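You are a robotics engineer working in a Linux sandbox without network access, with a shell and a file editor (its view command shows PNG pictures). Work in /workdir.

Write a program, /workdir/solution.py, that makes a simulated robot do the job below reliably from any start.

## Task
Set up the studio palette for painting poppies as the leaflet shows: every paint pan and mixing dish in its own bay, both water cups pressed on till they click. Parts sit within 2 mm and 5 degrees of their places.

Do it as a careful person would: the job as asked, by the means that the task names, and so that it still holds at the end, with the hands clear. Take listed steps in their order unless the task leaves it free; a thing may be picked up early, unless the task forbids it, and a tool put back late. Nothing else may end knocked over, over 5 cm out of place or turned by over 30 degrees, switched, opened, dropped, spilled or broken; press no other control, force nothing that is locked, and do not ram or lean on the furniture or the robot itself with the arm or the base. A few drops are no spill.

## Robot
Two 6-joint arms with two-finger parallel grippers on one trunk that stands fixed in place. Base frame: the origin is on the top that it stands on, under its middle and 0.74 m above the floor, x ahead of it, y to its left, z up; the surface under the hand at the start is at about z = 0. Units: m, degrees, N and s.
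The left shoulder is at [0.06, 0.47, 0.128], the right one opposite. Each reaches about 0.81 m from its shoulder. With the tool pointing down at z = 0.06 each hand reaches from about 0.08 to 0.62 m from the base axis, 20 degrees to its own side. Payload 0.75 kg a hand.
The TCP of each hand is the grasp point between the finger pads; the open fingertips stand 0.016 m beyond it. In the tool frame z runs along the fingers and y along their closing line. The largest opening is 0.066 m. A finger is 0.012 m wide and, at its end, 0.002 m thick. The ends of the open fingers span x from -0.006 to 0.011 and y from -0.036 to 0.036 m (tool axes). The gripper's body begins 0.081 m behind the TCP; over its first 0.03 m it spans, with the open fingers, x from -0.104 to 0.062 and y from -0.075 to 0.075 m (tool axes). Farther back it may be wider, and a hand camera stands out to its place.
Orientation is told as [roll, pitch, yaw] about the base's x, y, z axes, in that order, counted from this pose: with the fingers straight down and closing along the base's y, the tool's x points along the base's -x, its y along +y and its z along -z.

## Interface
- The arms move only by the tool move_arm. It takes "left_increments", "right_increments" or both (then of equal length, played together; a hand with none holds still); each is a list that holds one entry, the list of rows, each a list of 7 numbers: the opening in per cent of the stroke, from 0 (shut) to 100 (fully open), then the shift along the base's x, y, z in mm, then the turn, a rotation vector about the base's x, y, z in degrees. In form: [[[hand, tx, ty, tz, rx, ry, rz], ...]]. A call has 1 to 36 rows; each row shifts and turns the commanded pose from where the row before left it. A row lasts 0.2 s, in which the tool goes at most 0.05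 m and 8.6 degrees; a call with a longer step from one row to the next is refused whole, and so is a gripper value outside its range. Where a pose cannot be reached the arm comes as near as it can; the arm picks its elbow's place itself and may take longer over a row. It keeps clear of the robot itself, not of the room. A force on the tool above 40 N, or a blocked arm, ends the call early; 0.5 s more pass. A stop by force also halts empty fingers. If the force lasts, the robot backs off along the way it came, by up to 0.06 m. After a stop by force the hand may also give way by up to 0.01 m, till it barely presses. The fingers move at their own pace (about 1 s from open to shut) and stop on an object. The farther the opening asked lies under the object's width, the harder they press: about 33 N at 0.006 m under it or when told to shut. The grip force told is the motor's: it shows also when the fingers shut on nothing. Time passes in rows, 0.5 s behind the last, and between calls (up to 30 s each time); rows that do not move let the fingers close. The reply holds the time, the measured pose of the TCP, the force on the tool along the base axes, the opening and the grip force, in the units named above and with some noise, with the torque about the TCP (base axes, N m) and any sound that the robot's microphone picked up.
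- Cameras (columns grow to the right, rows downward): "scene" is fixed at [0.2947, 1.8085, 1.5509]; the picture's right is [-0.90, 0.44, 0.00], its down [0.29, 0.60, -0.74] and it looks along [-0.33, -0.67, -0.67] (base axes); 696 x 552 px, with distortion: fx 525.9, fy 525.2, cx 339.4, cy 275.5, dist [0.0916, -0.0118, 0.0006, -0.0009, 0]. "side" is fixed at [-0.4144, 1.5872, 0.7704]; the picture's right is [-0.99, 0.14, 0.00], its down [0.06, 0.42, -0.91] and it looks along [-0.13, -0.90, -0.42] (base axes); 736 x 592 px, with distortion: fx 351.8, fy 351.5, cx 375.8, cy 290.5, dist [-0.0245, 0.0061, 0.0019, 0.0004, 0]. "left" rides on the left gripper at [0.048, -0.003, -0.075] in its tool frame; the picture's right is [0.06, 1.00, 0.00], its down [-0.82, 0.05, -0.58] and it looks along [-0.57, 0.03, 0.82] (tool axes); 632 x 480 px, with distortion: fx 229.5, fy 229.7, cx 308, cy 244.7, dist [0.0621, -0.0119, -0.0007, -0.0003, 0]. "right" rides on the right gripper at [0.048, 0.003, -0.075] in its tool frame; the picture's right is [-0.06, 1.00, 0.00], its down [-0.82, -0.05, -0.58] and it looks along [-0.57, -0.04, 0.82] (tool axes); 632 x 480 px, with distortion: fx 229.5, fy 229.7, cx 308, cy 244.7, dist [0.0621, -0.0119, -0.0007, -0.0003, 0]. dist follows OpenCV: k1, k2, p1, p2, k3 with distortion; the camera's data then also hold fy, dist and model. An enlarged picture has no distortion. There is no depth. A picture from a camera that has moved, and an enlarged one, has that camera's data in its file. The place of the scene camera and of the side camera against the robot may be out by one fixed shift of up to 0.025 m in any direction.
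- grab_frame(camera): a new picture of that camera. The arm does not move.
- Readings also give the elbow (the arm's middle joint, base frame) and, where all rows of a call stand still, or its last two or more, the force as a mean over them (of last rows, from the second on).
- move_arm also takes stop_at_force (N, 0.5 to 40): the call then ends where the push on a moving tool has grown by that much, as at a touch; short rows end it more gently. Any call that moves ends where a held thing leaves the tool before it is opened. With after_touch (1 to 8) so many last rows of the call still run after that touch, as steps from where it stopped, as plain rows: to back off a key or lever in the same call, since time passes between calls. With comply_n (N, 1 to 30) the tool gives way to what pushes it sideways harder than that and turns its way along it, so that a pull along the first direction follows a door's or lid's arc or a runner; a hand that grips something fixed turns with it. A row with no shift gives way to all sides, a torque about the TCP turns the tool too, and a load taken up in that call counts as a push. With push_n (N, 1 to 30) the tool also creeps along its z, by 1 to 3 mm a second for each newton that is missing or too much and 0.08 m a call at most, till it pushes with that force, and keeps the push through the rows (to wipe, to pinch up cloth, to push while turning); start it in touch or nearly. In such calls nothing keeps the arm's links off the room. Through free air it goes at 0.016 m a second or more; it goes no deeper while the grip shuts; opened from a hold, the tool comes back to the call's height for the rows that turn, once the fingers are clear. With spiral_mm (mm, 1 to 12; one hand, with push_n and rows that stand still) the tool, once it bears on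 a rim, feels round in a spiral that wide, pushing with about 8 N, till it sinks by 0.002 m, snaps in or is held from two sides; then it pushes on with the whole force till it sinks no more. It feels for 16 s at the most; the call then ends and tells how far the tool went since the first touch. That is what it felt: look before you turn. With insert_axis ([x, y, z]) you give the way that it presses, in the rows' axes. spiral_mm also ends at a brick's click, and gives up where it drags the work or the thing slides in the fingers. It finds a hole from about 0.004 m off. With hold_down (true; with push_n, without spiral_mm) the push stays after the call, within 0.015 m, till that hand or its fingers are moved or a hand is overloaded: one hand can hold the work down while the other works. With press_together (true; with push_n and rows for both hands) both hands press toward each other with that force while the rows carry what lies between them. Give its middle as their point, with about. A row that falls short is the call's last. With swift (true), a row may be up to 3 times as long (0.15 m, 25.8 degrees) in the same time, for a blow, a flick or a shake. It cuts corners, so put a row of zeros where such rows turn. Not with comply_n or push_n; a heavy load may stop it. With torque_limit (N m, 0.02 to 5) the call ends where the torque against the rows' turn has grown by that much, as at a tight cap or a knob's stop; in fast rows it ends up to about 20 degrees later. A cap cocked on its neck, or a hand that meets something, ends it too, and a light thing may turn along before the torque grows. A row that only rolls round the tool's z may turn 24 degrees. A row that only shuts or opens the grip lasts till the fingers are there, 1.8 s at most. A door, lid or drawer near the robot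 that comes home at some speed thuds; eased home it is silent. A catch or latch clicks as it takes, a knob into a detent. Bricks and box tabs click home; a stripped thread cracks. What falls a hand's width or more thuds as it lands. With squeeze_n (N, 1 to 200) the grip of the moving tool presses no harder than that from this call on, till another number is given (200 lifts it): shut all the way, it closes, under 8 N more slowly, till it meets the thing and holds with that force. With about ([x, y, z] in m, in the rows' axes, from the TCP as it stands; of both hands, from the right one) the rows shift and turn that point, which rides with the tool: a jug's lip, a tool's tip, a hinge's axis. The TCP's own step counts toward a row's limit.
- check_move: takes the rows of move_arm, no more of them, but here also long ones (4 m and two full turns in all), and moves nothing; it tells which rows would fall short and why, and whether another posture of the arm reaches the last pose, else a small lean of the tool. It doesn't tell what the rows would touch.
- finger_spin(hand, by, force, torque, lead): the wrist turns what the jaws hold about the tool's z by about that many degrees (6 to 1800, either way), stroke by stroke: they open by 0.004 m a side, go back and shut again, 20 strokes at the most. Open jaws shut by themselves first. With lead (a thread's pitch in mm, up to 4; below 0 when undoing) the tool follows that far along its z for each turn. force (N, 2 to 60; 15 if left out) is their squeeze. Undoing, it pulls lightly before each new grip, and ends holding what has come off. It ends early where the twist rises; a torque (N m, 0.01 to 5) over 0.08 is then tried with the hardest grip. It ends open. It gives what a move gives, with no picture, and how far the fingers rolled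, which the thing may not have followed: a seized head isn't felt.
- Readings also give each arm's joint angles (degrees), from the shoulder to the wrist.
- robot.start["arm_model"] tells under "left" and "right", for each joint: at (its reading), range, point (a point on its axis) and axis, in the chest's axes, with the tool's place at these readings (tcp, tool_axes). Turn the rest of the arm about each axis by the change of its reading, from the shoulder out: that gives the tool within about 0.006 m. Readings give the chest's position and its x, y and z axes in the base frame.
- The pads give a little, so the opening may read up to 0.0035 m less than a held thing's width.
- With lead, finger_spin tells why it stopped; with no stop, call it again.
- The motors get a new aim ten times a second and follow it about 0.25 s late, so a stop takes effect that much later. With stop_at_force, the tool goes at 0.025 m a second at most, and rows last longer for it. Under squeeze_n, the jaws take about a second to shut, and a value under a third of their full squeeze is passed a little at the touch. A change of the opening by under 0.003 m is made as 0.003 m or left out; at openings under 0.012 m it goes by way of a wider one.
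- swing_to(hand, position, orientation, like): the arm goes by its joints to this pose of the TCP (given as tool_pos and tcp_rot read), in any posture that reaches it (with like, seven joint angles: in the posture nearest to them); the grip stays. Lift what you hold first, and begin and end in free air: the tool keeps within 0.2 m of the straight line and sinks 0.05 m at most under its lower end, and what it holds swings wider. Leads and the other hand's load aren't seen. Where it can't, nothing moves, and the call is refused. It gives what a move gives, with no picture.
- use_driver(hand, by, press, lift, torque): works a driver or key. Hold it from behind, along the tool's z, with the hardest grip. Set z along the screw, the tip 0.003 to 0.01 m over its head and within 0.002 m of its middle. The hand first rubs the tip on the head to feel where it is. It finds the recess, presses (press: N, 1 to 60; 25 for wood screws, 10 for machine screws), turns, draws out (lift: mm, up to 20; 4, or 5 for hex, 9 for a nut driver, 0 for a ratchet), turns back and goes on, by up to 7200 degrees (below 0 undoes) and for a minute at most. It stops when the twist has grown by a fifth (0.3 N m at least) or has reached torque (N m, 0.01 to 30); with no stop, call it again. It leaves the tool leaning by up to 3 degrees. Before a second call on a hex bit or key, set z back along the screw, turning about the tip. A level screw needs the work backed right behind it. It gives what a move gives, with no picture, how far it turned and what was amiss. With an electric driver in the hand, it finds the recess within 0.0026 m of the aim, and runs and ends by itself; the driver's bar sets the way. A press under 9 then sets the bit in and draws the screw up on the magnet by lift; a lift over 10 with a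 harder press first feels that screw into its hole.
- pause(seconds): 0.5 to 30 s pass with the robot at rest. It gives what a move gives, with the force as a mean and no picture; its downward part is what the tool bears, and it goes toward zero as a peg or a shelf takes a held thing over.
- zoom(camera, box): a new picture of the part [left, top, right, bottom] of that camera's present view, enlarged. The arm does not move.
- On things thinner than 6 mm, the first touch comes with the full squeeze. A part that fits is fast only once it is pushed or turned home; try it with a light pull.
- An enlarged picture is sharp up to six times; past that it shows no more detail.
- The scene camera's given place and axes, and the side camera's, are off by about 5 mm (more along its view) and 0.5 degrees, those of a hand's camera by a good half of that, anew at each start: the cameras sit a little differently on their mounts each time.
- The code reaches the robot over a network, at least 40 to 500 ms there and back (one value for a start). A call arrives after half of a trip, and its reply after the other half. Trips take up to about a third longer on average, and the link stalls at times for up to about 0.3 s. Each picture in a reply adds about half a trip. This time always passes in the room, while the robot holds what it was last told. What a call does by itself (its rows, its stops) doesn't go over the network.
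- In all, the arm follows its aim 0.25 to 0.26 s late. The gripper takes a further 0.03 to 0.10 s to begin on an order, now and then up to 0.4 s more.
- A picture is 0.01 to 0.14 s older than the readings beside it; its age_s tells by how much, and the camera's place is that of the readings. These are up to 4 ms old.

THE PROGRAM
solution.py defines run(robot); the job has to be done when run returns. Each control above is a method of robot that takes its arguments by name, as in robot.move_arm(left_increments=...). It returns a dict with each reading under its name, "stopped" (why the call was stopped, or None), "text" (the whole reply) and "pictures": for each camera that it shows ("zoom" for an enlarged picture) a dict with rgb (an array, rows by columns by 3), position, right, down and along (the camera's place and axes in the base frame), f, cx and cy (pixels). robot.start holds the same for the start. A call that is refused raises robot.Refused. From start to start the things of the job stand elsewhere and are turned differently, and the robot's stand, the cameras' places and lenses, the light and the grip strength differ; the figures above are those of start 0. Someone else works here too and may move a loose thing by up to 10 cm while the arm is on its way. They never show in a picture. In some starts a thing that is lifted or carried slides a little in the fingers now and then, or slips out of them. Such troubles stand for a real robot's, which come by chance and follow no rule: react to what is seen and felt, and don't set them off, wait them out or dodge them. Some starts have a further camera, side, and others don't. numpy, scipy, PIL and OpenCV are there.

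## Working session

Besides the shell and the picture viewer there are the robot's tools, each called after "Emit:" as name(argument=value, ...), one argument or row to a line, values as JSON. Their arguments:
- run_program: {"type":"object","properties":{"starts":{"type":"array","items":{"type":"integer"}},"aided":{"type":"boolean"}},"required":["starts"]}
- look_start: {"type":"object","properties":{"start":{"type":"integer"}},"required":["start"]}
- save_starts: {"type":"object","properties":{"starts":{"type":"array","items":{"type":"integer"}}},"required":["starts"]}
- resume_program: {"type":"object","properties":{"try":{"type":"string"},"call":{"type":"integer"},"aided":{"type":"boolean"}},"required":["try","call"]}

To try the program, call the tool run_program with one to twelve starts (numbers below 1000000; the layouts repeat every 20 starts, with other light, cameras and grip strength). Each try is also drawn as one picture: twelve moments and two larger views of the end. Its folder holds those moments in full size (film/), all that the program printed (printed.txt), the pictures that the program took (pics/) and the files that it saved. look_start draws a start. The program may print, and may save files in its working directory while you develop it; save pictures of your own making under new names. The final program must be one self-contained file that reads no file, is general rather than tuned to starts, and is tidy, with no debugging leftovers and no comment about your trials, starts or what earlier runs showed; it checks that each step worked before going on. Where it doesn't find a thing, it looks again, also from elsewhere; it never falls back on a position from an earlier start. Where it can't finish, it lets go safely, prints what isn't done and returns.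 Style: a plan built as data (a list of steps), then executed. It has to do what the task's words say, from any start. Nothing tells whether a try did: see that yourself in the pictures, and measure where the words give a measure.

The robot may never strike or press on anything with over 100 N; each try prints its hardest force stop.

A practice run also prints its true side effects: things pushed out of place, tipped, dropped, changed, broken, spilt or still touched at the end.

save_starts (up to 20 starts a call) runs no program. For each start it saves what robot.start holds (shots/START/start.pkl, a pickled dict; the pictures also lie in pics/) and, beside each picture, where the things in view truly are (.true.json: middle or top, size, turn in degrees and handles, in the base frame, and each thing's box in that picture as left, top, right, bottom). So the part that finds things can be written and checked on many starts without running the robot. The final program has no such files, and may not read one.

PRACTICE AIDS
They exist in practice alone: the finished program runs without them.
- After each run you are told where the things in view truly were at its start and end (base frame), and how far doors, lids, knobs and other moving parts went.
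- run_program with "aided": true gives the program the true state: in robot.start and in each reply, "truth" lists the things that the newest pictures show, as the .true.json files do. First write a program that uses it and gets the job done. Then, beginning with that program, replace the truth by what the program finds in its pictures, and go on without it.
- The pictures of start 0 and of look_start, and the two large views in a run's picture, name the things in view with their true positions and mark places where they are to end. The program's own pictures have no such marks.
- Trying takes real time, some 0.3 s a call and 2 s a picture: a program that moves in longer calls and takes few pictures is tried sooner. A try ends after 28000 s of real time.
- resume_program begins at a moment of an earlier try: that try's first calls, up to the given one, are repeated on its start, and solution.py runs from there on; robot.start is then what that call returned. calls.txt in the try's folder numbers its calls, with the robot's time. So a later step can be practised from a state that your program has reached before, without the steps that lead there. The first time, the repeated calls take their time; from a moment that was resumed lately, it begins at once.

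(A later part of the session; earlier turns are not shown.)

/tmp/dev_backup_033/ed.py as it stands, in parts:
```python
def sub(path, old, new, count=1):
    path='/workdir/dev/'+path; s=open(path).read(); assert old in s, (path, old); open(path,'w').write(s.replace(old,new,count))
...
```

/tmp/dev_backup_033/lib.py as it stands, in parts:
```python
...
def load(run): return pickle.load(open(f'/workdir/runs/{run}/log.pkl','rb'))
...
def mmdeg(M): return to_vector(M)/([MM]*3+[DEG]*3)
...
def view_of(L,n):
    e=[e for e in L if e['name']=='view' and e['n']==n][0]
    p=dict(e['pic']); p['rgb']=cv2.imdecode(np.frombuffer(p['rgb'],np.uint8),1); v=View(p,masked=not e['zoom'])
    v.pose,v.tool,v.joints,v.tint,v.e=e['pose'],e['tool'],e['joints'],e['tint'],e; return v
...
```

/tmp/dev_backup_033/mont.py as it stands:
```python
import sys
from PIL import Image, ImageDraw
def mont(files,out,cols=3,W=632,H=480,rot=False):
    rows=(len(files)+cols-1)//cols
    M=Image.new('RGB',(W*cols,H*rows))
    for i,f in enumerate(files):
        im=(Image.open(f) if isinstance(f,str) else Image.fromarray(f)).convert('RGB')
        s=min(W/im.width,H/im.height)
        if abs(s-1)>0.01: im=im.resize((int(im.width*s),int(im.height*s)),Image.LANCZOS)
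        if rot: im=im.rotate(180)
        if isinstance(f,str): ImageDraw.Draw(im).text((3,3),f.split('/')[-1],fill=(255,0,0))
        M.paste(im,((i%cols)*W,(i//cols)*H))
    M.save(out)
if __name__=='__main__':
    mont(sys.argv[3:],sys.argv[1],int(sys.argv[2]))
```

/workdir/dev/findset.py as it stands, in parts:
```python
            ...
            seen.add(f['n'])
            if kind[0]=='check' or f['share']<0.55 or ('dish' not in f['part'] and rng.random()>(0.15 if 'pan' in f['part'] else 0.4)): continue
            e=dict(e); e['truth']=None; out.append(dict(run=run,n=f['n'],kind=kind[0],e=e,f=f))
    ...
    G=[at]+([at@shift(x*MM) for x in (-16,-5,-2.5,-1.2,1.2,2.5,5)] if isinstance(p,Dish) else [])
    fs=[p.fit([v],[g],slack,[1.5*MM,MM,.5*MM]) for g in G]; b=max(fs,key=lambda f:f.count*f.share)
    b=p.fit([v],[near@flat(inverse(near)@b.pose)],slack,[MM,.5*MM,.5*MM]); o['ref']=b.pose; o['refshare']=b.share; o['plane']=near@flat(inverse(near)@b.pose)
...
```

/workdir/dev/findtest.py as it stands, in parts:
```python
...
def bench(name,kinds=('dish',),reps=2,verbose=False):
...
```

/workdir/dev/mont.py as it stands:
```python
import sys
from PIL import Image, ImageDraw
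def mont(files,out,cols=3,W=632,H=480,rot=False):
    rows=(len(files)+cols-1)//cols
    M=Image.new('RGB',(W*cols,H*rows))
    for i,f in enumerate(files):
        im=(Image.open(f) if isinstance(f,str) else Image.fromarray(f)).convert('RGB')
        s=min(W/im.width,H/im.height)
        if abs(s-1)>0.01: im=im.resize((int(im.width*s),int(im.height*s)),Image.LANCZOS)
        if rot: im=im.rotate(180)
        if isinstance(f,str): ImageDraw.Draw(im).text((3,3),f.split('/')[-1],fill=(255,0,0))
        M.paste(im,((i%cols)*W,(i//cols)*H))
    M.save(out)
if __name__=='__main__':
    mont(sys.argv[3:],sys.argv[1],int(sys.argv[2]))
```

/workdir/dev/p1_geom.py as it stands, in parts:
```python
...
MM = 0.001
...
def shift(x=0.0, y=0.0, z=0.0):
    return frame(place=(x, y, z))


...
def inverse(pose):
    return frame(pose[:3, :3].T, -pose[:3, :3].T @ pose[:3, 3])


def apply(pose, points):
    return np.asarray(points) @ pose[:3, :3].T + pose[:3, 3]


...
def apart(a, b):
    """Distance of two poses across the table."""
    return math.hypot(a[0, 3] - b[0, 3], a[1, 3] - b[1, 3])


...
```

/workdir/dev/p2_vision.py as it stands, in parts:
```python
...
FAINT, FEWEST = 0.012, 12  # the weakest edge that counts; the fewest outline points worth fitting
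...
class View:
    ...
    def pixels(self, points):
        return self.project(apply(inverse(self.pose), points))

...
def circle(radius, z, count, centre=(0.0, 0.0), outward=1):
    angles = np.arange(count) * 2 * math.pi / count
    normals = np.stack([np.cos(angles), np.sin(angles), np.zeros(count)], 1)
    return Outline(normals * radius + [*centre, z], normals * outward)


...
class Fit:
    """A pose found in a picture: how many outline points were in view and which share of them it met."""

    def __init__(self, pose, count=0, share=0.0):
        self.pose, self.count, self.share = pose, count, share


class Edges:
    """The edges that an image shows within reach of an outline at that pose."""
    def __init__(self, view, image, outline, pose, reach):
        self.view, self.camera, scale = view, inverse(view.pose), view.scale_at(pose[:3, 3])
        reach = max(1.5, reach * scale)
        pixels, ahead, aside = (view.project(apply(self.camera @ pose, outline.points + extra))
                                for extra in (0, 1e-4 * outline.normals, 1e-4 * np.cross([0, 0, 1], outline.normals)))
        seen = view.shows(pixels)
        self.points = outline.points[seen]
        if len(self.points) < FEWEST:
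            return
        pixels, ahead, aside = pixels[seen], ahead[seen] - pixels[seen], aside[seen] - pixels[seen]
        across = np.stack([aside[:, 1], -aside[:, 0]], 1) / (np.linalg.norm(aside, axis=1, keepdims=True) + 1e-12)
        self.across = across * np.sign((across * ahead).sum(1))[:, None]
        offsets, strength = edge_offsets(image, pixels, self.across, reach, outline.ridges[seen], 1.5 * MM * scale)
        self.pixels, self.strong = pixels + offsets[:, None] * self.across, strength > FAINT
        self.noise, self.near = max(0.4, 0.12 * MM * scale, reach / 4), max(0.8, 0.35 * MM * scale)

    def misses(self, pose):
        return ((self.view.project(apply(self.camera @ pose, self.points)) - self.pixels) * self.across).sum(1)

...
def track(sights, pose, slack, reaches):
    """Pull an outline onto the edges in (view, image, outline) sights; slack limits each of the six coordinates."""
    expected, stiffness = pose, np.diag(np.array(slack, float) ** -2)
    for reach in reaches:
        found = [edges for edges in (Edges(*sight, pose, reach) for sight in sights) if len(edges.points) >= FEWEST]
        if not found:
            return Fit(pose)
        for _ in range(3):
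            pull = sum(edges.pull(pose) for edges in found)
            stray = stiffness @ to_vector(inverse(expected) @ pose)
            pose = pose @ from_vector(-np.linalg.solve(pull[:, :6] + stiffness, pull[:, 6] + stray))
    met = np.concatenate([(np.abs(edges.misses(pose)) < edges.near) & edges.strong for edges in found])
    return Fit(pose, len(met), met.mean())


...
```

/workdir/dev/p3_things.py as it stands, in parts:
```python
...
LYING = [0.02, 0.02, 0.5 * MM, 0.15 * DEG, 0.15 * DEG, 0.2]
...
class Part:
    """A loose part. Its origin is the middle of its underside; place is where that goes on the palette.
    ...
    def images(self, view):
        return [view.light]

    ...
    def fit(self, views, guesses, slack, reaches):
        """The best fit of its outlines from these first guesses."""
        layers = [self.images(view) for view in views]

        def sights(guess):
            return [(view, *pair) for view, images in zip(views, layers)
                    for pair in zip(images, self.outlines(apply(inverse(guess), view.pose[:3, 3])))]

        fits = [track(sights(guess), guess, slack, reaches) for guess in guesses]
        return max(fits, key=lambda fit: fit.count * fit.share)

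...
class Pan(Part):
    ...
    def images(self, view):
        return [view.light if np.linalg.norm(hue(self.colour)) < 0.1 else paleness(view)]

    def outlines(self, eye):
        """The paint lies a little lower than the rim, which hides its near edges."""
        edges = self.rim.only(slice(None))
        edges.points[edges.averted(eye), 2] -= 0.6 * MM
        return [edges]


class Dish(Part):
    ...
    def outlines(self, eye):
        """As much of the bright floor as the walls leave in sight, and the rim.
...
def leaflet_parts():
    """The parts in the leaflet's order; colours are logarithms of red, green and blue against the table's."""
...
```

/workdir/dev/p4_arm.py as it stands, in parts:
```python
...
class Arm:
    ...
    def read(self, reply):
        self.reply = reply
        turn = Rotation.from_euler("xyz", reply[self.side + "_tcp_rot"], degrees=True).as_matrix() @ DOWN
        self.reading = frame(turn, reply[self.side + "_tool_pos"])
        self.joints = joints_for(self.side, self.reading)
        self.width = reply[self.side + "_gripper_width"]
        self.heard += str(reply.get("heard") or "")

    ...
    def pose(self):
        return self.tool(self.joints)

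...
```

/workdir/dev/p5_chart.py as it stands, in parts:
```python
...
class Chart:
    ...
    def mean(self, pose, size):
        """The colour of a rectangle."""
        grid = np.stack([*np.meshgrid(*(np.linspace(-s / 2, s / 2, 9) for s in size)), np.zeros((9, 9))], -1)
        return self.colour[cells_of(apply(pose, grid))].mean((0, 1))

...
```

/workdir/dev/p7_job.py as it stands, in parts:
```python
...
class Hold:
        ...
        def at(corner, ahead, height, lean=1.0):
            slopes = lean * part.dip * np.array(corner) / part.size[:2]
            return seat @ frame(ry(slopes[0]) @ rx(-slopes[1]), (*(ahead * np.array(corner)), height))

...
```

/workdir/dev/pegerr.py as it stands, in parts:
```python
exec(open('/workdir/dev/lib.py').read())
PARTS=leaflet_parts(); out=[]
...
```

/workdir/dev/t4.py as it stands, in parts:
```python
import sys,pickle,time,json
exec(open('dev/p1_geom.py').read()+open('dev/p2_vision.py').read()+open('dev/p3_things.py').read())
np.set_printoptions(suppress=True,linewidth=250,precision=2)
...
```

Emit:
run_program(
  starts=[110,111,112,113,114],
  aided=true,
)

```text
start 110: the program ran to its end; ended at 1078 s after 459 calls; force stops 0; side effects: none; picture: runs/036_start110/film.png
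truly, at the start (base frame, m): studio palette middle [0.427, -0.051, 0.01], turned -97.0 degrees; scarlet paint pan middle [0.142, -0.28, 0.008], turned 56.0 degrees; rose paint pan middle [0.246, 0.116, 0.008], turned 68.0 degrees; sienna paint pan middle [0.335, 0.184, 0.008], turned -175.0 degrees; orange paint pan middle [0.183, -0.214, 0.008], turned -132.0 degrees; lemon paint pan middle [0.226, 0.016, 0.008], turned -112.0 degrees; grey paint pan middle [0.285, -0.29, 0.008], turned -117.0 degrees; ultramarine paint pan middle [0.275, -0.114, 0.008], turned 138.0 degrees; turquoise paint pan middle [0.195, 0.186, 0.008], turned -81.0 degrees; sap green paint pan middle [0.288, 0.356, 0.008], turned 28.0 degrees; violet paint pan middle [0.197, -0.113, 0.008], turned 146.0 degrees; plain mixing dish middle [0.612, 0.279, 0.008], turned 38.0 degrees; divided mixing dish middle [0.542, -0.34, 0.008], turned -105.0 degrees; clip-on water cup middle [0.478, 0.233, 0.019], turned -34.0 degrees; clip-on water cup middle [0.367, -0.239, 0.019], turned 66.0 degrees; palette leaflet middle [0.642, -0.015, 0.133], turned -90.0 degrees
truly, at the end (base frame, m): studio palette middle [0.425, -0.051, 0.01], turned -98.0 degrees; scarlet paint pan middle [0.5, 0.039, 0.015], turned -98.0 degrees; rose paint pan middle [0.495, 0.002, 0.015], turned 82.0 degrees; sienna paint pan middle [0.491, -0.033, 0.015], turned 82.0 degrees; orange paint pan middle [0.486, -0.068, 0.015], turned 82.0 degrees; lemon paint pan middle [0.481, -0.104, 0.015], turned 82.0 degrees; grey paint pan middle [0.378, 0.055, 0.015], turned 82.0 degrees; ultramarine paint pan middle [0.373, 0.02, 0.015], turned 82.0 degrees; turquoise paint pan middle [0.368, -0.017, 0.015], turned -98.0 degrees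; sap green paint pan middle [0.363, -0.052, 0.015], turned -98.0 degrees; violet paint pan middle [0.358, -0.088, 0.015], turned -98.0 degrees; plain mixing dish middle [0.435, 0.019, 0.015], turned -98.0 degrees; divided mixing dish middle [0.423, -0.069, 0.015], turned -98.0 degrees; clip-on water cup middle [0.452, -0.151, 0.032], turned 98.0 degrees; clip-on water cup middle [0.373, -0.14, 0.032], turned -16.0 degrees; medium poppy stem middle [0.446, 0.452, 0.076], turned -90.0 degrees
Trouble: the ultramarine pan is not where it was
 233   found ultramarine pan 5 [233.5 -173.2 8.0] 138.63 0.00  true [0.225, -0.178, 0.008] yaw 138.0 tilt 0
 343   found plain dish 5 [191.6 0.4 8.0] 30.46 0.00  true [0.184, -0.003, 0.008] yaw 30.0 tilt 0
 459 END seated 14 pics 144 t 1077.50 real 831.04 MB 476 cpu 93.89

start 111: the program ran to its end; ended at 1359 s after 517 calls; force stops 0; side effects: none; picture: runs/036_start111/film.png
truly, at the start (base frame, m): studio palette middle [0.365, -0.001, 0.01], turned 173.0 degrees; scarlet paint pan middle [0.372, -0.172, 0.008], turned -80.0 degrees; rose paint pan middle [0.121, 0.074, 0.008], turned -49.0 degrees; sienna paint pan middle [0.303, 0.149, 0.008], turned -112.0 degrees; orange paint pan middle [0.289, -0.183, 0.008], turned 0.0 degrees; lemon paint pan middle [0.282, 0.253, 0.008], turned -74.0 degrees; grey paint pan middle [0.379, -0.293, 0.008], turned 19.0 degrees; ultramarine paint pan middle [0.507, -0.317, 0.008], turned -67.0 degrees; turquoise paint pan middle [0.35, 0.24, 0.008], turned -71.0 degrees; sap green paint pan middle [0.335, 0.332, 0.008], turned 8.0 degrees; violet paint pan middle [0.459, -0.258, 0.008], turned -74.0 degrees; plain mixing dish middle [0.441, 0.258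, 0.008], turned 65.0 degrees; divided mixing dish middle [0.599, -0.264, 0.008], turned 118.0 degrees; clip-on water cup middle [0.442, 0.163, 0.019], turned -92.0 degrees; clip-on water cup middle [0.299, -0.256, 0.019], turned -40.0 degrees; palette leaflet middle [0.634, 0.06, 0.133], turned -92.0 degrees
truly, at the end (base frame, m): studio palette middle [0.364, -0.004, 0.01], turned 172.0 degrees; scarlet paint pan middle [0.454, -0.078, 0.015], turned -8.0 degrees; rose paint pan middle [0.418, -0.074, 0.015], turned 172.0 degrees; sienna paint pan middle [0.383, -0.069, 0.015], turned 172.0 degrees; orange paint pan middle [0.347, -0.064, 0.015], turned -8.0 degrees; lemon paint pan middle [0.311, -0.06, 0.015], turned -8.0 degrees; grey paint pan middle [0.471, 0.044, 0.015], turned 172.0 degrees; ultramarine paint pan middle [0.435, 0.05, 0.015], turned 172.0 degrees; turquoise paint pan middle [0.399, 0.054, 0.015], turned -8.0 degrees; sap green paint pan middle [0.363, 0.059, 0.015], turned 172.0 degrees; violet paint pan middle [0.328, 0.063, 0.015], turned -8.0 degrees; plain mixing dish middle [0.435, -0.014, 0.015], turned 172.0 degrees; divided mixing dish middle [0.346, -0.002, 0.015], turned 172.0 degrees; clip-on water cup middle [0.275, 0.048, 0.032], turned 95.0 degrees; clip-on water cup middle [0.265, -0.031, 0.032], turned 130.0 degrees; medium poppy stem middle [0.446, 0.452, 0.076], turned -90.0 degrees
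Trouble: the grey pan does not go into its bay
Trouble: the grey pan does not go into its bay
Trouble: the grey pan is not where it was
 292   found grey pan 5 [101.1 -56.2 8.0] 90.43 0.00  true [0.104, -0.056, 0.008] yaw 91.0 tilt 0
 517 END seated 14 pics 150 t 1358.30 real 989.74 MB 534 cpu 76.09

start 112: the program ran to its end; ended at 1169 s after 456 calls; force stops 0; side effects: none; picture: runs/036_start112/film.png
truly, at the start (base frame, m): studio palette middle [0.392, 0.002, 0.01], turned -178.0 degrees; scarlet paint pan middle [0.242, -0.13, 0.008], turned 87.0 degrees; rose paint pan middle [0.249, 0.306, 0.008], turned -141.0 degrees; sienna paint pan middle [0.413, 0.147, 0.008], turned -64.0 degrees; orange paint pan middle [0.14, -0.227, 0.008], turned 38.0 degrees; lemon paint pan middle [0.171, 0.043, 0.008], turned -64.0 degrees; grey paint pan middle [0.374, -0.343, 0.008], turned 43.0 degrees; ultramarine paint pan middle [0.301, -0.155, 0.008], turned 78.0 degrees; turquoise paint pan middle [0.123, 0.113, 0.008], turned -128.0 degrees; sap green paint pan middle [0.323, 0.384, 0.008], turned 129.0 degrees; violet paint pan middle [0.214, -0.029, 0.008], turned -137.0 degrees; plain mixing dish middle [0.47, 0.282, 0.008], turned -8.0 degrees; divided mixing dish middle [0.453, -0.24, 0.008], turned 74.0 degrees; clip-on water cup middle [0.288, 0.14, 0.019], turned -104.0 degrees; clip-on water cup middle [0.234, -0.371, 0.019], turned -2.0 degrees; palette leaflet middle [0.638, 0.027, 0.133], turned -88.0 degrees
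truly, at the end (base frame, m): studio palette middle [0.392, 0.002, 0.01], turned -178.0 degrees; scarlet paint pan middle [0.494, -0.057, 0.015], turned -178.0 degrees; rose paint pan middle [0.457, -0.058, 0.015], turned -178.0 degrees; sienna paint pan middle [0.422, -0.06, 0.015], turned 2.0 degrees; orange paint pan middle [0.386, -0.06, 0.015], turned -178.0 degrees; lemon paint pan middle [0.349, -0.061, 0.015], turned 2.0 degrees; grey paint pan middle [0.49, 0.067, 0.015], turned -178.0 degrees; ultramarine paint pan middle [0.454, 0.066, 0.015], turned -178.0 degrees; turquoise paint pan middle [0.418, 0.064, 0.015], turned 2.0 degrees; sap green paint pan middle [0.381, 0.063, 0.015], turned -178.0 degrees; violet paint pan middle [0.345, 0.063, 0.015], turned 2.0 degrees; plain mixing dish middle [0.464, 0.004, 0.015], turned -178.0 degrees; divided mixing dish middle [0.375, 0.001, 0.015], turned -178.0 degrees; clip-on water cup middle [0.296, 0.039, 0.032], turned 62.0 degrees; clip-on water cup middle [0.299, -0.041, 0.032], turned 176.0 degrees; medium poppy stem middle [0.446, 0.452, 0.076], turned -90.0 degrees
 456 END seated 14 pics 134 t 1169.00 real 878.30 MB 532 cpu 69.97

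start 113: the program ran to its end; ended at 1095 s after 431 calls; force stops 0; side effects: none; picture: runs/036_start113/film.png
truly, at the start (base frame, m): studio palette middle [0.421, -0.021, 0.01], turned -84.0 degrees; scarlet paint pan middle [0.269, -0.124, 0.008], turned -178.0 degrees; rose paint pan middle [0.49, 0.28, 0.008], turned 158.0 degrees; sienna paint pan middle [0.348, 0.233, 0.008], turned 90.0 degrees; orange paint pan middle [0.172, -0.085, 0.008], turned -70.0 degrees; lemon paint pan middle [0.225, 0.162, 0.008], turned 9.0 degrees; grey paint pan middle [0.328, -0.193, 0.008], turned 173.0 degrees; ultramarine paint pan middle [0.195, -0.305, 0.008], turned -147.0 degrees; turquoise paint pan middle [0.395, 0.347, 0.008], turned -114.0 degrees; sap green paint pan middle [0.358, 0.184, 0.008], turned -118.0 degrees; violet paint pan middle [0.236, -0.226, 0.008], turned 165.0 degrees; plain mixing dish middle [0.211, 0.334, 0.008], turned -93.0 degrees; divided mixing dish middle [0.511, -0.375, 0.008], turned 93.0 degrees; clip-on water cup middle [0.263, 0.044, 0.019], turned -16.0 degrees; clip-on water cup middle [0.569, -0.269, 0.019], turned 19.0 degrees; palette leaflet middle [0.645, 0.009, 0.133], turned -88.0 degrees
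truly, at the end (base frame, m): studio palette middle [0.419, -0.024, 0.01], turned -84.0 degrees; scarlet paint pan middle [0.471, 0.081, 0.015], turned -84.0 degrees; rose paint pan middle [0.475, 0.045, 0.015], turned 96.0 degrees; sienna paint pan middle [0.479, 0.01, 0.015], turned 96.0 degrees; orange paint pan middle [0.482, -0.026, 0.015], turned 96.0 degrees; lemon paint pan middle [0.486, -0.062, 0.015], turned -84.0 degrees; grey paint pan middle [0.348, 0.069, 0.015], turned -84.0 degrees; ultramarine paint pan middle [0.351, 0.033, 0.015], turned 96.0 degrees; turquoise paint pan middle [0.355, -0.003, 0.015], turned 96.0 degrees; sap green paint pan middle [0.359, -0.039, 0.015], turned -84.0 degrees; violet paint pan middle [0.362, -0.075, 0.015], turned -84.0 degrees; plain mixing dish middle [0.412, 0.047, 0.015], turned -84.0 degrees; divided mixing dish middle [0.421, -0.041, 0.015], turned -84.0 degrees; clip-on water cup middle [0.389, -0.122, 0.032], turned 124.0 degrees; clip-on water cup middle [0.469, -0.114, 0.032], turned 69.0 degrees; medium poppy stem middle [0.446, 0.452, 0.076], turned -90.0 degrees
Trouble: the plain dish does not lie in its place
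 337   found plain dish 5 [428.4 38.1 18.1] -84.61 4.28  true [0.414, 0.047, 0.018] yaw -84.0 tilt 4
 431 END seated 14 pics 140 t 1094.80 real 821.00 MB 475 cpu 71.98

start 114: the program ran to its end; ended at 1129 s after 460 calls; force stops 0; side effects: none; picture: runs/036_start114/film.png
truly, at the start (base frame, m): studio palette middle [0.434, -0.065, 0.01], turned -87.0 degrees; scarlet paint pan middle [0.345, -0.46, 0.008], turned -140.0 degrees; rose paint pan middle [0.16, 0.197, 0.008], turned 55.0 degrees; sienna paint pan middle [0.147, -0.006, 0.008], turned 7.0 degrees; orange paint pan middle [0.25, -0.153, 0.008], turned 69.0 degrees; lemon paint pan middle [0.329, 0.225, 0.008], turned -55.0 degrees; grey paint pan middle [0.294, -0.042, 0.008], turned 109.0 degrees; ultramarine paint pan middle [0.476, -0.391, 0.008], turned 78.0 degrees; turquoise paint pan middle [0.291, 0.147, 0.008], turned 96.0 degrees; sap green paint pan middle [0.227, -0.076, 0.008], turned 176.0 degrees; violet paint pan middle [0.291, -0.262, 0.008], turned 79.0 degrees; plain mixing dish middle [0.468, 0.283, 0.008], turned 165.0 degrees; divided mixing dish middle [0.623, -0.335, 0.008], turned -77.0 degrees; clip-on water cup middle [0.439, 0.189, 0.019], turned -88.0 degrees; clip-on water cup middle [0.206, 0.047, 0.019], turned -96.0 degrees; palette leaflet middle [0.648, -0.019, 0.133], turned -90.0 degrees
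truly, at the end (base frame, m): studio palette middle [0.434, -0.065, 0.01], turned -87.0 degrees; scarlet paint pan middle [0.492, 0.037, 0.015], turned -87.0 degrees; rose paint pan middle [0.493, 0.001, 0.015], turned -87.0 degrees; sienna paint pan middle [0.495, -0.035, 0.015], turned -87.0 degrees; orange paint pan middle [0.496, -0.071, 0.015], turned -87.0 degrees; lemon paint pan middle [0.498, -0.107, 0.015], turned -87.0 degrees; grey paint pan middle [0.368, 0.031, 0.015], turned 93.0 degrees; ultramarine paint pan middle [0.369, -0.004, 0.015], turned -87.0 degrees; turquoise paint pan middle [0.371, -0.041, 0.015], turned 93.0 degrees; sap green paint pan middle [0.372, -0.076, 0.015], turned 92.0 degrees; violet paint pan middle [0.374, -0.112, 0.015], turned -87.0 degrees; plain mixing dish middle [0.431, 0.006, 0.015], turned -87.0 degrees; divided mixing dish middle [0.435, -0.082, 0.015], turned -87.0 degrees; clip-on water cup middle [0.478, -0.158, 0.032], turned -172.0 degrees; clip-on water cup middle [0.398, -0.161, 0.032], turned -106.0 degrees; medium poppy stem middle [0.446, 0.452, 0.076], turned -90.0 degrees
Trouble: the second water cup is not where it was
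 427   found second water cup 5 [264.7 -7.3 19.0] -0.34 0.00  true [0.27, -0.003, 0.019] yaw -93.0 tilt 0
 460 END seated 14 pics 142 t 1128.90 real 839.06 MB 479 cpu 88.87
```

```bash
cd /workdir; python3 dev/summ.py 036
```

```text
036_start110 L10 OK 1.5 slid [-2.5, -3.4, -5.7, -5.2, -4.3] F 27 brings 5A244A44544255222 click ['18', '13'] miss 1 rest 2.07 [' the ultramarine pan is not where it was']
036_start111 L11 OK 1.4 slid [-1.8] F 32 brings 5644AZ42444B4522 click ['18', '13'] miss 5 rest 1.98 [' the grey pan does not go into its bay', ' the grey pan does not go into its bay', ' the grey pan is not where it was']
036_start112 L12 OK 1.5 slid [-2.2] F 31 brings 424C442444A426482 click ['13', '22'] miss 3 rest 2.48 []
036_start113 L13 OK 1.4 slid [-2.2] F 27 brings 4544444454B4522 click ['13', '8'] miss 2 rest 6.44 [' the plain dish does not lie in its plac']
036_start114 L14 OK 1.4 slid [-1.0, -1.5, -5.3] F 26 brings 284542444444424242 click ['18', '13'] miss 0 rest 1.34 [' the second water cup is not where it wa']
```

```bash
cd /workdir; grep "^ *[0-9]* cal" runs/036_start111/trace.txt | awk '$4==7' | cut -c1-200; awk '/grip grey/{f=1} /grip ultra/{f=0} f' runs/036_start111/trace.txt | grep -v "rests" | cut -c1-130 | head -90
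```

```text
  32 cal right 7 [0.9 1.0 0.4 0.6 0.6 0.9 1.6] [0.0 -0.4 0.1 2.3 -0.0 -0.6] [358.9 3.3 0.0 0.0 0.0 173.2]
  63 cal left 7 [2.0 1.5 0.9 1.2 1.6 1.5 0.7] [0.0 0.3 -0.0 -2.4 -2.6 4.6] [367.5 -7.0 0.0 0.0 0.0 171.9]
 189 grip grey pan right 30 26.00 True [376.0 -294.0 0.0 0.0 0.0 18.0]
 193    fit grey pan 92 0.80 [0.9 -1.0 2.0 0.1 -0.0 1.3]
 193    fit grey pan 92 1.00 [-0.0 -0.3 2.5 0.2 -0.0 0.0]
 194    settle True [0.2 -0.4 -0.1]
 195    settle True [1.2 -0.0 1.0]
 197    fit grey pan 92 0.71 [-0.4 -15.9 0.6 0.1 -0.0 -0.4]
 197    fit grey pan 92 0.72 [0.0 -0.1 0.7 0.0 -0.0 0.1]
 197    fit grey pan 92 0.73 [-0.0 -1.0 0.8 0.0 -0.0 -0.0]
 197   held [0.6 -15.4 -0.0 -0.1 0.3 -0.2] w 24.80
 201    fit grey pan 92 0.71 [0.0 -0.2 0.3 0.0 -0.1 0.1]
 201    fit grey pan 92 0.78 [-0.0 2.5 -0.3 4.0 -0.0 0.0]
 202    palette 217 0.96 [0.7 -0.2 0.6 -0.0 -0.0 0.2]
 203    bring [1.5 -1.3 -0.9] [-0.2 0.1 -0.3] z 11.47 F [18.7 21.4 -3.2]
 204    settle True [0.1 0.2 -0.9]
 205    bring [-0.1 -0.8 0.7] [0.2 0.2 -0.4] z 4.62 F [-9.0 -10.3 5.3]
 206    bring [3.1 0.2 3.0] [0.4 -0.3 -0.4] z 4.74 F [-14.9 -15.6 2.1]
 207    bring [3.8 -0.1 2.7] [0.5 -0.3 -0.3] z 4.44 F [3.1 1.4 7.5]
 208    bring [5.5 -1.2 2.6] [0.4 -0.2 -0.5] z 4.34 F [-3.2 -5.2 6.6]
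 209    bring [1.4 1.4 5.0] [0.6 -0.2 -0.0] z 4.51 F [-16.5 -18.5 3.2]
 210    bring [1.4 1.5 6.5] [0.7 -0.2 -0.0] z 4.50 F [3.2 2.7 11.3]
 211    fit grey pan 92 0.68 [-0.0 -0.0 0.1 0.0 -0.0 0.0]
 211    fit grey pan 92 0.86 [-0.0 2.6 -0.3 4.0 0.0 -0.1]
 212    bring [1.0 0.4 1.9] [0.0 -0.2 -0.1] z 14.88 F [9.3 10.1 -4.5]
 213    MISS right [-1.7 -1.7 -5.4] [-0.0 0.1 0.6 0.1 0.1 -0.4]
 213    bring [-1.0 -2.6 -5.2] [-0.6 0.4 0.2] z 7.02 F [-6.9 -5.0 2.3]
 217    settle True [0.7 -0.4 -0.5]
 218    bring [0.7 0.0 1.3] [0.0 -0.3 -0.1] z 5.18 F [3.9 2.9 4.3]
 219    bring [0.2 -0.0 3.2] [0.3 -0.1 0.0] z 4.63 F [9.3 8.1 -3.4]
 220    bring [-0.9 0.8 2.8] [0.2 -0.1 0.2] z 4.35 F [-12.8 -12.2 5.4]
 221    bring [1.5 3.7 4.9] [0.9 -0.2 -0.2] z 4.37 F [-12.9 -13.1 2.5]
 222    bring [1.5 3.7 6.3] [1.0 -0.3 -0.4] z 4.34 F [14.8 15.6 6.2]
 223    fit grey pan 92 0.70 [-0.0 -0.0 0.1 0.0 -0.1 -0.1]
 223    fit grey pan 92 0.82 [-0.1 2.4 -0.3 3.6 0.0 -0.1]
 224    bring [0.5 1.2 3.8] [0.5 -0.0 -0.2] z 5.33 F [3.2 3.1 5.7]
 225    bring [1.1 0.1 4.1] [0.3 -0.3 -0.1] z 17.07 F [1.7 1.8 -5.5]
 225 TROUBLE the grey pan does not go into its bay
 226    MISS right [-0.3 -0.9 4.4] [-0.0 -0.6 0.3 -0.0 0.1 -0.2]
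 228    fit grey pan 92 0.63 [-0.0 -0.4 0.5 0.0 -0.1 0.1]
 228    fit grey pan 92 0.76 [-0.0 2.2 -0.1 3.7 -0.0 -0.0]
 229    palette 209 0.99 [-0.0 0.0 0.5 0.0 0.0 0.0]
 230    bring [1.7 -0.9 -2.2] [-0.0 -0.1 -0.3] z 10.24 F [18.0 20.4 -2.7]
 232    MISS right [0.8 1.0 4.4] [0.0 -0.4 0.1 0.1 -0.4 -0.1]
 236    settle True [-0.2 -0.9 -0.8]
 237    bring [1.1 -0.3 0.8] [-0.1 -0.2 -0.3] z 4.94 F [-6.6 -8.0 5.3]
 238    bring [2.7 0.1 3.0] [0.3 -0.3 -0.4] z 4.65 F [-15.1 -17.6 2.0]
 239    bring [3.6 -0.1 2.6] [0.3 -0.3 -0.4] z 4.34 F [2.5 0.2 7.5]
 240    bring [0.6 1.8 5.2] [0.6 -0.1 -0.3] z 4.69 F [-16.3 -18.3 2.7]
 241    bring [0.8 2.1 6.6] [0.7 -0.2 -0.3] z 4.57 F [12.1 13.4 10.8]
 242    fit grey pan 92 0.80 [-0.1 -0.3 0.4 0.0 -0.1 -0.2]
 242    fit grey pan 92 0.79 [-0.1 2.1 -0.0 3.6 -0.0 -0.2]
 243    bring [5.3 -1.0 2.6] [0.4 -0.4 -0.2] z 4.34 F [-2.2 -3.9 5.7]
 244    bring [1.2 1.3 5.3] [0.5 -0.2 -0.1] z 4.81 F [-16.7 -18.3 2.1]
 245    bring [1.5 1.7 6.7] [0.6 -0.1 -0.2] z 4.71 F [-1.5 -0.5 8.4]
 246    fit grey pan 92 0.66 [-0.1 -0.2 0.3 0.0 -0.1 -0.1]
 246    fit grey pan 92 0.82 [-0.1 2.6 -0.2 4.1 0.0 -0.1]
 247    bring [0.2 0.1 1.7] [-0.1 -0.1 0.0] z 14.72 F [12.3 13.6 -3.5]
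 248    MISS right [-1.2 -2.5 -5.7] [-0.1 0.1 0.7 0.0 0.0 -0.2]
 248    bring [-0.4 -3.3 -5.4] [-0.6 0.4 -0.1] z 6.73 F [-12.2 -13.3 0.3]
 249    settle True [0.6 -0.1 -0.4]
 250    bring [1.7 0.2 0.9] [0.2 -0.3 0.0] z 4.68 F [4.0 2.4 6.2]
 251    bring [1.0 1.3 3.6] [0.5 -0.1 0.1] z 5.12 F [22.4 22.6 -2.9]
 252    bring [-0.5 1.5 2.9] [0.3 0.1 -0.1] z 4.45 F [9.2 8.4 9.6]
 253    bring [-2.2 3.0 2.7] [0.4 -0.1 0.3] z 4.44 F [-3.9 -3.4 4.1]
 254    bring [1.6 1.8 5.0] [1.0 0.0 -0.2] z 4.49 F [-5.9 -7.4 5.4]
 255    bring [1.7 1.8 6.6] [0.7 -0.0 -0.4] z 4.60 F [2.9 3.1 7.2]
 256    fit grey pan 92 0.73 [-0.0 0.0 0.2 0.0 -0.0 0.0]
 256    fit grey pan 92 0.84 [-0.1 2.2 -0.0 3.5 0.0 -0.1]
 257    bring [0.5 0.3 1.8] [-0.1 -0.2 0.1] z 14.80 F [14.0 14.9 -4.5]
 257 TROUBLE the grey pan does not go into its bay
 260    fit grey pan 92 0.62 [-0.0 -0.7 0.7 0.0 -0.0 0.0]
 260    fit grey pan 92 0.64 [-0.0 0.6 0.5 2.0 -0.0 -0.0]
 261    bring [1.3 -0.5 0.8] [-0.1 -0.2 0.2] z 1.81 F [0.4 3.6 5.9]
 261    settle True [0.5 1.2 0.8]
 262    bring [0.7 0.0 1.0] [-0.1 -0.2 0.0] z -6.01 F [0.2 3.0 4.5]
 262    settle True [-0.1 0.6 1.0]
 278    palette 3395 0.93 [-0.2 -0.3 -0.3 0.0 0.0 -0.1]
 278    fit scarlet pan 460 1.00 [-0.7 0.1 -0.7 1.3 0.8 -0.0]
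 278    fit rose pan 460 1.00 [-0.3 0.3 -0.6 1.3 -0.0 -0.5]
 278    fit sienna pan 460 1.00 [0.6 0.4 -0.5 0.4 -3.3 -0.1]
 278    fit orange pan 460 0.98 [0.5 0.8 0.0 1.9 -1.0 -0.5]
 278    fit lemon pan 425 0.90 [1.2 0.7 0.2 1.8 -3.3 -0.2]
 278 seats 5
 278 grip grey pan left -12 36.00 True [130.0 0.7 0.0 0.0 0.0 -90.0]
 280    fit grey pan 92 0.03 [3.6 13.1 0.0 0.0 -0.0 15.9]
 280    fit grey pan 92 0.03 [1.8 0.0 -0.1 -0.0 0.0 0.7]
 280 TROUBLE the grey pan is not where it was
 292    fit grey pan 460 1.00 [-0.2 -1.1 0.1 1.8 -0.7 0.4]
 292    fit grey pan 460 1.00 [-2.2 2.9 -11.9 1.7 -0.7 0.4]
 292    fit grey pan 460 0.43 [-4.5 -1.6 -6.4 -11.0 15.7 0.6]
 292   found grey pan 5 [101.1 -56.2 8.0] 90.43 0.00  true [0.104, -0.056, 0.008] yaw 91.0 tilt 0
```

```bash
cd /workdir; awk '/grip plain/{f=1} /grip divided/{f=0} f' runs/036_start113/trace.txt | grep -v "rests" | cut -c1-130 | head -50
```

```text
 283 grip plain dish left 0 56.00 True [230.0 328.0 0.0 -0.0 -0.0 -96.0]
 287    fit plain dish 264 0.99 [-1.3 -0.3 -0.7 0.1 -0.1 1.6]
 287    fit plain dish 291 1.00 [0.3 0.0 -0.4 0.2 -0.1 -0.0]
 288    settle True [0.5 0.5 0.7]
 289    settle True [0.9 0.4 0.4]
 291    fit plain dish 264 0.89 [-0.5 1.7 -0.2 0.0 -0.1 0.3]
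 291    fit plain dish 264 0.91 [0.0 0.0 -0.2 0.1 -0.2 0.0]
 291    fit plain dish 264 0.91 [-0.1 0.0 -0.3 0.1 -0.0 0.0]
 291   held [-1.1 -0.2 0.3 -0.4 0.2 0.1] w 55.10
 295    fit plain dish 264 0.88 [0.2 0.0 0.1 0.1 -0.0 0.0]
 295    fit plain dish 290 0.88 [0.4 0.0 0.3 0.1 -0.0 0.0]
 296    palette 187 0.98 [-0.4 -0.0 -0.2 -0.2 0.1 -0.0]
 297    MISS left [0.7 1.3 -3.8] [0.1 0.3 0.2 0.0 -0.2 0.1]
 297    bring [-1.1 0.4 -3.9] [-0.1 0.3 0.0] z 9.93 F [-6.9 9.0 0.8]
 298    settle True [0.3 -0.0 -1.0]
 299    bring [-0.1 -0.1 1.8] [0.0 0.0 0.1] z 5.79 F [-2.9 5.2 4.4]
 300    bring [-3.0 4.2 2.4] [0.6 0.4 0.1] z 4.16 F [6.3 -6.3 11.5]
 301    bring [-4.0 5.2 2.4] [0.4 0.3 0.1] z 4.25 F [-7.4 10.3 7.5]
 302    bring [-5.4 6.7 2.3] [0.4 0.3 0.1] z 4.25 F [-10.2 15.2 6.6]
 303    bring [0.7 -0.4 0.7] [-0.1 -0.3 0.1] z 13.68 F [2.7 -1.8 -6.4]
 304    bring [0.3 -0.2 0.1] [-0.4 0.2 0.0] z 13.81 F [-12.5 13.9 -0.8]
 304    settle True [-0.0 -0.4 0.1]
 305    bring [0.1 -0.4 3.0] [-0.2 -0.1 -0.1] z 7.07 F [5.4 -5.6 6.2]
 306    bring [2.6 -2.0 1.9] [-0.1 -0.4 0.1] z 3.56 F [-8.3 8.5 4.9]
 307    bring [0.6 0.3 3.7] [-0.2 -0.6 0.0] z 3.19 F [-10.2 12.5 5.1]
 308    bring [0.5 0.4 5.1] [0.0 -0.5 0.0] z 3.10 F [-3.9 5.4 6.6]
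 309    fit plain dish 264 0.73 [-0.4 0.7 -2.8 -0.0 -0.0 0.5]
 309    fit plain dish 264 0.89 [1.0 0.1 0.4 0.2 -3.6 -0.0]
 309   SLID plain dish [-0.1 0.7 -2.2 0.0 0.0 0.0] w 55.10
 312    palette 251 0.92 [0.3 -0.3 -0.2 -0.1 0.0 -0.0]
 313    fit plain dish 291 0.57 [2.8 0.4 0.3 -0.0 -0.1 0.8]
 313    fit plain dish 291 0.76 [0.0 0.0 0.2 -0.0 -0.2 -0.1]
 313 TROUBLE the plain dish does not lie in its place
 326    fit plain dish 1263 0.55 [1.7 3.2 9.9 -0.8 3.9 -0.5]
 326    fit plain dish 1233 0.85 [0.6 2.4 -1.4 0.2 -4.8 -0.6]
 326    fit plain dish 1233 0.86 [2.4 0.5 -13.3 0.8 -4.8 2.4]
 337    fit plain dish 938 0.84 [0.1 0.1 -0.5 0.4 0.6 -0.0]
 337   found plain dish 5 [428.4 38.1 18.1] -84.61 4.28  true [0.414, 0.047, 0.018] yaw -84.0 tilt 4
 337 grip plain dish left 0 56.00 True [428.6 37.6 10.1 -2.6 -3.9 -84.5]
 339    fit plain dish 264 0.94 [-0.9 -0.5 -1.0 0.0 -0.2 0.0]
 339    fit plain dish 291 0.97 [0.8 -0.0 -0.3 0.0 0.1 -0.1]
 340    settle True [0.8 0.4 1.0]
 341    settle True [0.9 0.3 0.7]
 343    fit plain dish 264 0.85 [-0.9 0.2 -0.2 0.0 -0.1 -0.2]
 343    fit plain dish 264 0.91 [-0.1 0.0 -0.3 -0.0 -0.3 0.0]
 343    fit plain dish 264 0.90 [-0.2 -0.0 -0.5 -0.0 -0.0 -0.0]
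 343   held [-0.2 -0.2 3.4 0.0 -0.1 -0.1] w 55.10
 346    fit plain dish 264 0.82 [0.1 -0.0 0.0 -0.0 -0.0 0.0]
 346    fit plain dish 290 0.86 [0.4 -0.0 0.4 0.1 -0.5 -0.0]
 347    palette 187 0.87 [0.0 0.1 -0.1 -0.1 0.1 -0.0]
```

```bash
cd /workdir; cat > dev/fitshow.py <<'E'
exec(open('/workdir/dev/lib.py').read())
def overlay(v,p,pose,text='',reach=.5*MM):
    im=np.ascontiguousarray(v.rgb.astype(np.uint8))
    for I,ol in zip(p.images(v),p.outlines(apply(inverse(pose),v.pose[:3,3]))):
        E=Edges(v,I,ol,pose,reach); ok=(np.abs(E.misses(pose))<E.near)&E.strong
        for u,k in zip(v.pixels(apply(pose,E.points)),ok): cv2.circle(im,(int(u[0]*8),int(u[1]*8)),10,(0,255,0) if k else (255,0,0),-1,cv2.LINE_AA,3)
    cv2.putText(im,text,(5,18),cv2.FONT_HERSHEY_SIMPLEX,.6,(255,255,0),2); return im
P={p.name:p for p in leaflet_parts()}
E
python3 - <<'E'
exec(open('/workdir/dev/fitshow.py').read())
L=load('036_start111'); v=view_of(L,197); p=P['grey pan']; f=[e for e in L if e['name']=='fit' and e['n']==197][0]; near=f['guesses'][0]; ims=[]
for g in f['guesses']:
    r=p.fit([v],[g],LYING,[1.5*MM,MM]); print(mmdeg(inverse(near)@g)[[0,1,5]],'->',mmdeg(inverse(near)@r.pose),r.count,round(r.share,2)); ims.append(overlay(v,p,r.pose,f'{r.share:.2f}'))
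mont(ims,'v/a.png',2)
E
```

```text
[0. 0. 0.] -> [-0.36 -0.61  1.06  0.16  0.01  0.19] 92 0.7
[-0.7  1.4  3. ] -> [-0.37 -0.67  1.12  0.17  0.02  0.34] 92 0.7
[-0.7 -7.   0. ] -> [-0.34 -7.27  0.75 -0.01  0.01 -0.11] 92 0.58
[ -0.7 -14.    0. ] -> [ -0.4  -15.86   0.65   0.06  -0.01  -0.44] 92 0.71
```

View /workdir/v/a.png

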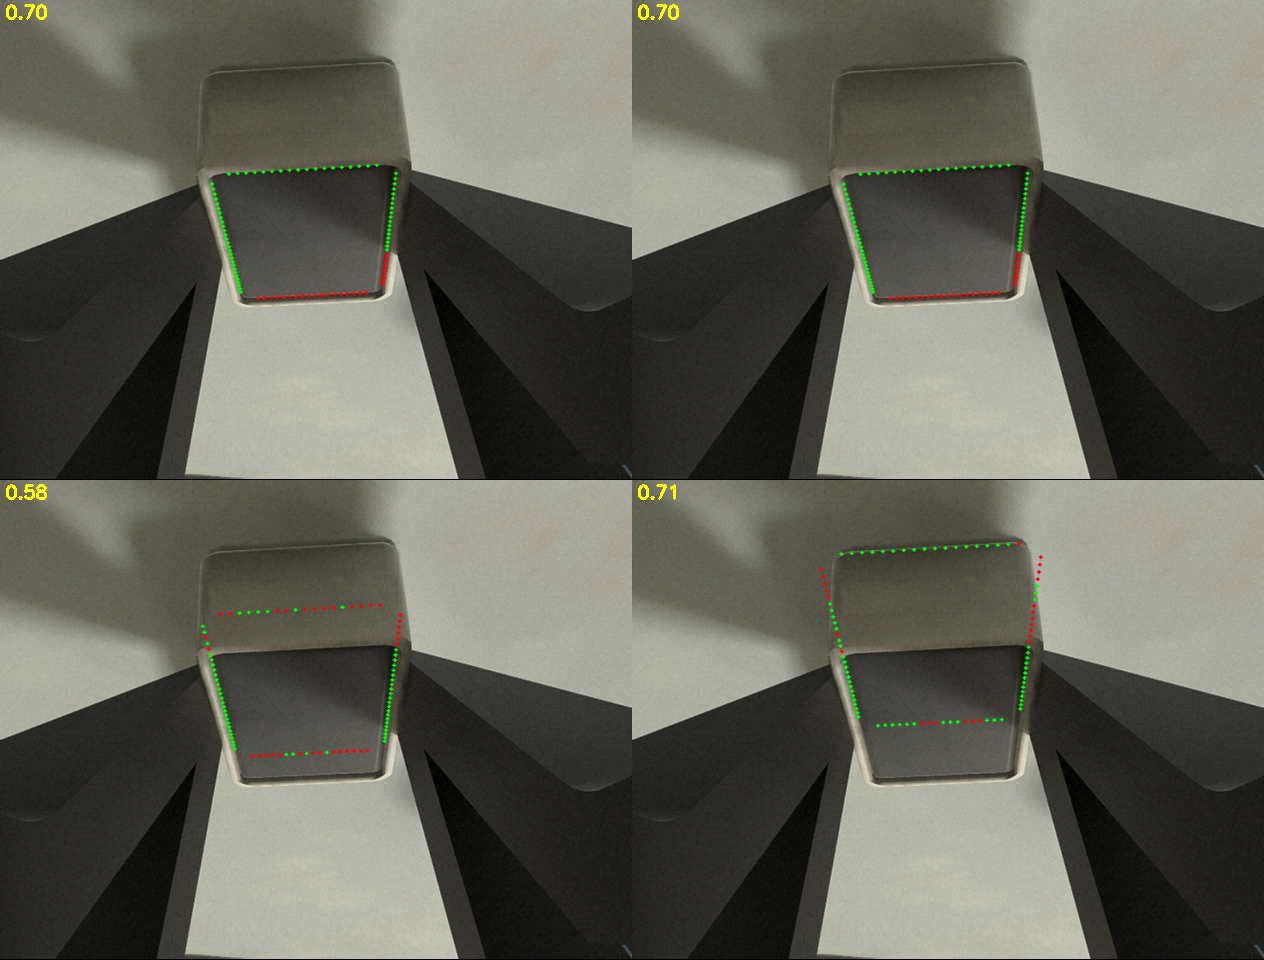

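```bash
cd /workdir; python3 - <<'E'
exec(open('/workdir/dev/ed.py').read())
sub('p2_vision.py','''    """A pose found in a picture: how many outline points were in view and which share of them it met."""

    def __init__(self, pose, count=0, share=0.0):
        self.pose, self.count, self.share = pose, count, share
''','''    """A pose found in a picture: how many outline points were in view, which share of them it met, and how clearly."""

    def __init__(self, pose, count=0, share=0.0, merit=0.0):
        self.pose, self.count, self.share, self.merit = pose, count, share, merit
''')
sub('p2_vision.py','''        self.pixels, self.strong = pixels + offsets[:, None] * self.across, strength > FAINT
''','''        self.pixels, self.strength, self.strong = pixels + offsets[:, None] * self.across, strength, strength > FAINT
''')
sub('p2_vision.py','''    return Fit(pose, len(met), met.mean())
''','''    strength = np.concatenate([edges.strength for edges in found])[met]
    return Fit(pose, len(met), met.mean(), np.sum(strength / (strength + 2 * FAINT)))
''')
sub('p3_things.py','''        """The best fit of its outlines from these first guesses."""''','''        """The best fit of its outlines from these first guesses; the farther from the first, the less likely."""''')
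sub('p3_things.py','''key=lambda fit: fit.count * fit.share)''','''key=lambda fit: fit.merit * (1 - apart(fit.pose, guesses[0]) / 0.12))''')
sub('findset.py',"(0.15 if 'pan' in f['part'] else 0.4)","(1 if 'grey' in f['part'] else 0.15 if 'pan' in f['part'] else 0.4)")
sub('findset.py',"    fs=[p.fit","    G+=[near] if isinstance(p,Pan) else [at@shift(-9*MM)]\n    fs=[p.fit")
sub('findset.py',"key=lambda f:f.count*f.share","key=lambda f:f.merit")
sub('findset.py',">0.8*MM",">1.9*MM")
E
python3 dev/findset.py
cat > /tmp/a.py <<'E'
exec(open('/workdir/dev/findtest.py').read())
bench('merit',('dish','cup'),verbose=True)
bench('merit',('pan',),verbose=True)
E
cat > /tmp/b.py <<'E'
exec(open('/workdir/dev/findtest.py').read())
Part.fit=fit_met
bench('met',('dish','cup'),verbose=True)
bench('met',('pan',),verbose=True)
E
export OMP_NUM_THREADS=1 OPENBLAS_NUM_THREADS=1; python3 /tmp/a.py > /tmp/a.txt 2>&1 & python3 /tmp/b.py > /tmp/b.txt 2>&1; wait; cat /tmp/a.txt /tmp/b.txt
```

```text
029_start71 189 __init__ grey pan [ 0.88  1.75 -1.35 -0.09 -0.04 -0.37] 0.73 0.7
030_start75 306 grasp plain dish [ 8.99  0.    1.27 -0.09  0.08  0.25] 0.66 1.0
030_start77 345 grasp plain dish [ 4.65  0.07 -0.03 -0.1  -0.12  0.09] 0.75 0.99
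035_start106 323 __init__ divided dish [15.57  0.01 -0.09  0.01 -0.07  0.  ] 0.7 0.96
035_start106 370 grasp divided dish [ 5.54  0.01  0.26  0.03  0.05 -0.09] 0.67 0.94
036_start111 193 grasp grey pan [ 0.01  2.32 -0.23  0.13  0.01 -0.01] 0.8 0.6
036_start111 197 __init__ grey pan [ -0.05 -15.25  -0.19   0.35  -0.03  -0.32] 0.71 0.92
Counter({('__init__', 'pan'): 99, ('inspect', 'pan'): 99, ('grasp', 'pan'): 96, ('grasp', 'dish'): 92, ('__init__', 'dish'): 92, ('inspect', 'dish'): 76, ('grasp', 'cup'): 34, ('__init__', 'cup'): 34, ('inspect', 'cup'): 27})
pan [0.54 0.7  1.   1.  ]
dish [0.74 0.85 0.91 0.97]
cup [0.76 0.78 0.87 0.95]
    027_start47 534 __init__ divided dish [ 1.93  0.11 -0.15] 0.73 0.83
    036_start111 446 __init__ divided dish [ 0.14 -3.32 -0.25] 0.63 0.99
merit 72 s
   ('cup', '__init__') 68 >0.7: 0 >1.5: 0 >3: 0 share [0.81 0.82 0.98]
   ('cup', 'grasp') 68 >0.7: 2 >1.5: 0 >3: 0 share [0.75 0.82 0.97]
   ('cup', 'inspect') 54 >0.7: 2 >1.5: 0 >3: 0 share [0.71 0.74 0.87]
   ('dish', '__init__') 184 >0.7: 6 >1.5: 2 >3: 1 share [0.63 0.83 0.91]
   ('dish', 'grasp') 184 >0.7: 2 >1.5: 0 >3: 0 share [0.83 0.89 0.98]
   ('dish', 'inspect') 152 >0.7: 8 >1.5: 0 >3: 0 share [0.71 0.8  0.97]
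    026_start45 205 __init__ grey pan [ 2.15 -0.33  0.  ] 0.7 0.54
    026_start45 205 __init__ grey pan [ 2.15 -0.33  0.01] 0.7 0.54
    029_start71 189 __init__ grey pan [1.55 0.62 0.06] 0.84 0.7
    029_start71 189 __init__ grey pan [1.55 0.62 0.03] 0.84 0.7
    036_start111 193 grasp grey pan [0.   2.22 0.  ] 1.0 0.6
    036_start111 193 grasp grey pan [0.   2.22 0.  ] 1.0 0.6
merit 56 s
   ('pan', '__init__') 198 >0.7: 13 >1.5: 4 >3: 0 share [0.7  0.73 1.  ]
   ('pan', 'grasp') 192 >0.7: 4 >1.5: 2 >3: 0 share [0.7  0.76 1.  ]
   ('pan', 'inspect') 198 >0.7: 0 >1.5: 0 >3: 0 share [0.7 0.8 1. ]
    027_start47 534 __init__ divided dish [ 1.93  0.11 -0.15] 0.73 0.83
    032_start77 465 grasp divided dish [-2.09  0.   -0.04] 0.87 0.99
    032_start77 465 grasp divided dish [-2.09  0.   -0.04] 0.86 0.99
    036_start111 446 __init__ divided dish [ 0.14 -3.32 -0.25] 0.63 0.99
met 75 s
   ('cup', '__init__') 68 >0.7: 0 >1.5: 0 >3: 0 share [0.81 0.82 0.98]
   ('cup', 'grasp') 68 >0.7: 2 >1.5: 0 >3: 0 share [0.75 0.82 0.97]
   ('cup', 'inspect') 54 >0.7: 0 >1.5: 0 >3: 0 share [0.74 0.77 0.87]
   ('dish', '__init__') 184 >0.7: 8 >1.5: 2 >3: 1 share [0.63 0.83 0.91]
   ('dish', 'grasp') 184 >0.7: 6 >1.5: 2 >3: 0 share [0.83 0.88 0.98]
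   ('dish', 'inspect') 152 >0.7: 13 >1.5: 0 >3: 0 share [0.71 0.8  0.97]
    026_start45 205 __init__ grey pan [ 2.15 -0.33  0.  ] 0.7 0.54
    026_start45 205 __init__ grey pan [ 2.15 -0.32 -0.03] 0.7 0.54
    029_start71 189 __init__ grey pan [1.55 0.62 0.06] 0.84 0.7
    029_start71 189 __init__ grey pan [1.55 0.62 0.03] 0.84 0.7
    030_start67 195 __init__ grey pan [-0.   -2.01  0.01] 0.9 0.8
    030_start76 216 __init__ grey pan [0.24 1.7  0.03] 0.73 0.7
    031_start64 232 __init__ grey pan [-0.   -4.43  0.04] 0.76 0.8
    035_start107 243 __init__ grey pan [-0.   -2.27  0.04] 0.88 0.8
    036_start111 193 grasp grey pan [0.   2.22 0.  ] 1.0 0.6
    036_start111 193 grasp grey pan [0.   2.22 0.  ] 1.0 0.6
met 57 s
   ('pan', '__init__') 198 >0.7: 19 >1.5: 8 >3: 1 share [0.7  0.72 1.  ]
   ('pan', 'grasp') 192 >0.7: 4 >1.5: 2 >3: 0 share [0.7  0.76 1.  ]
   ('pan', 'inspect') 198 >0.7: 0 >1.5: 0 >3: 0 share [0.7 0.8 1. ]
```

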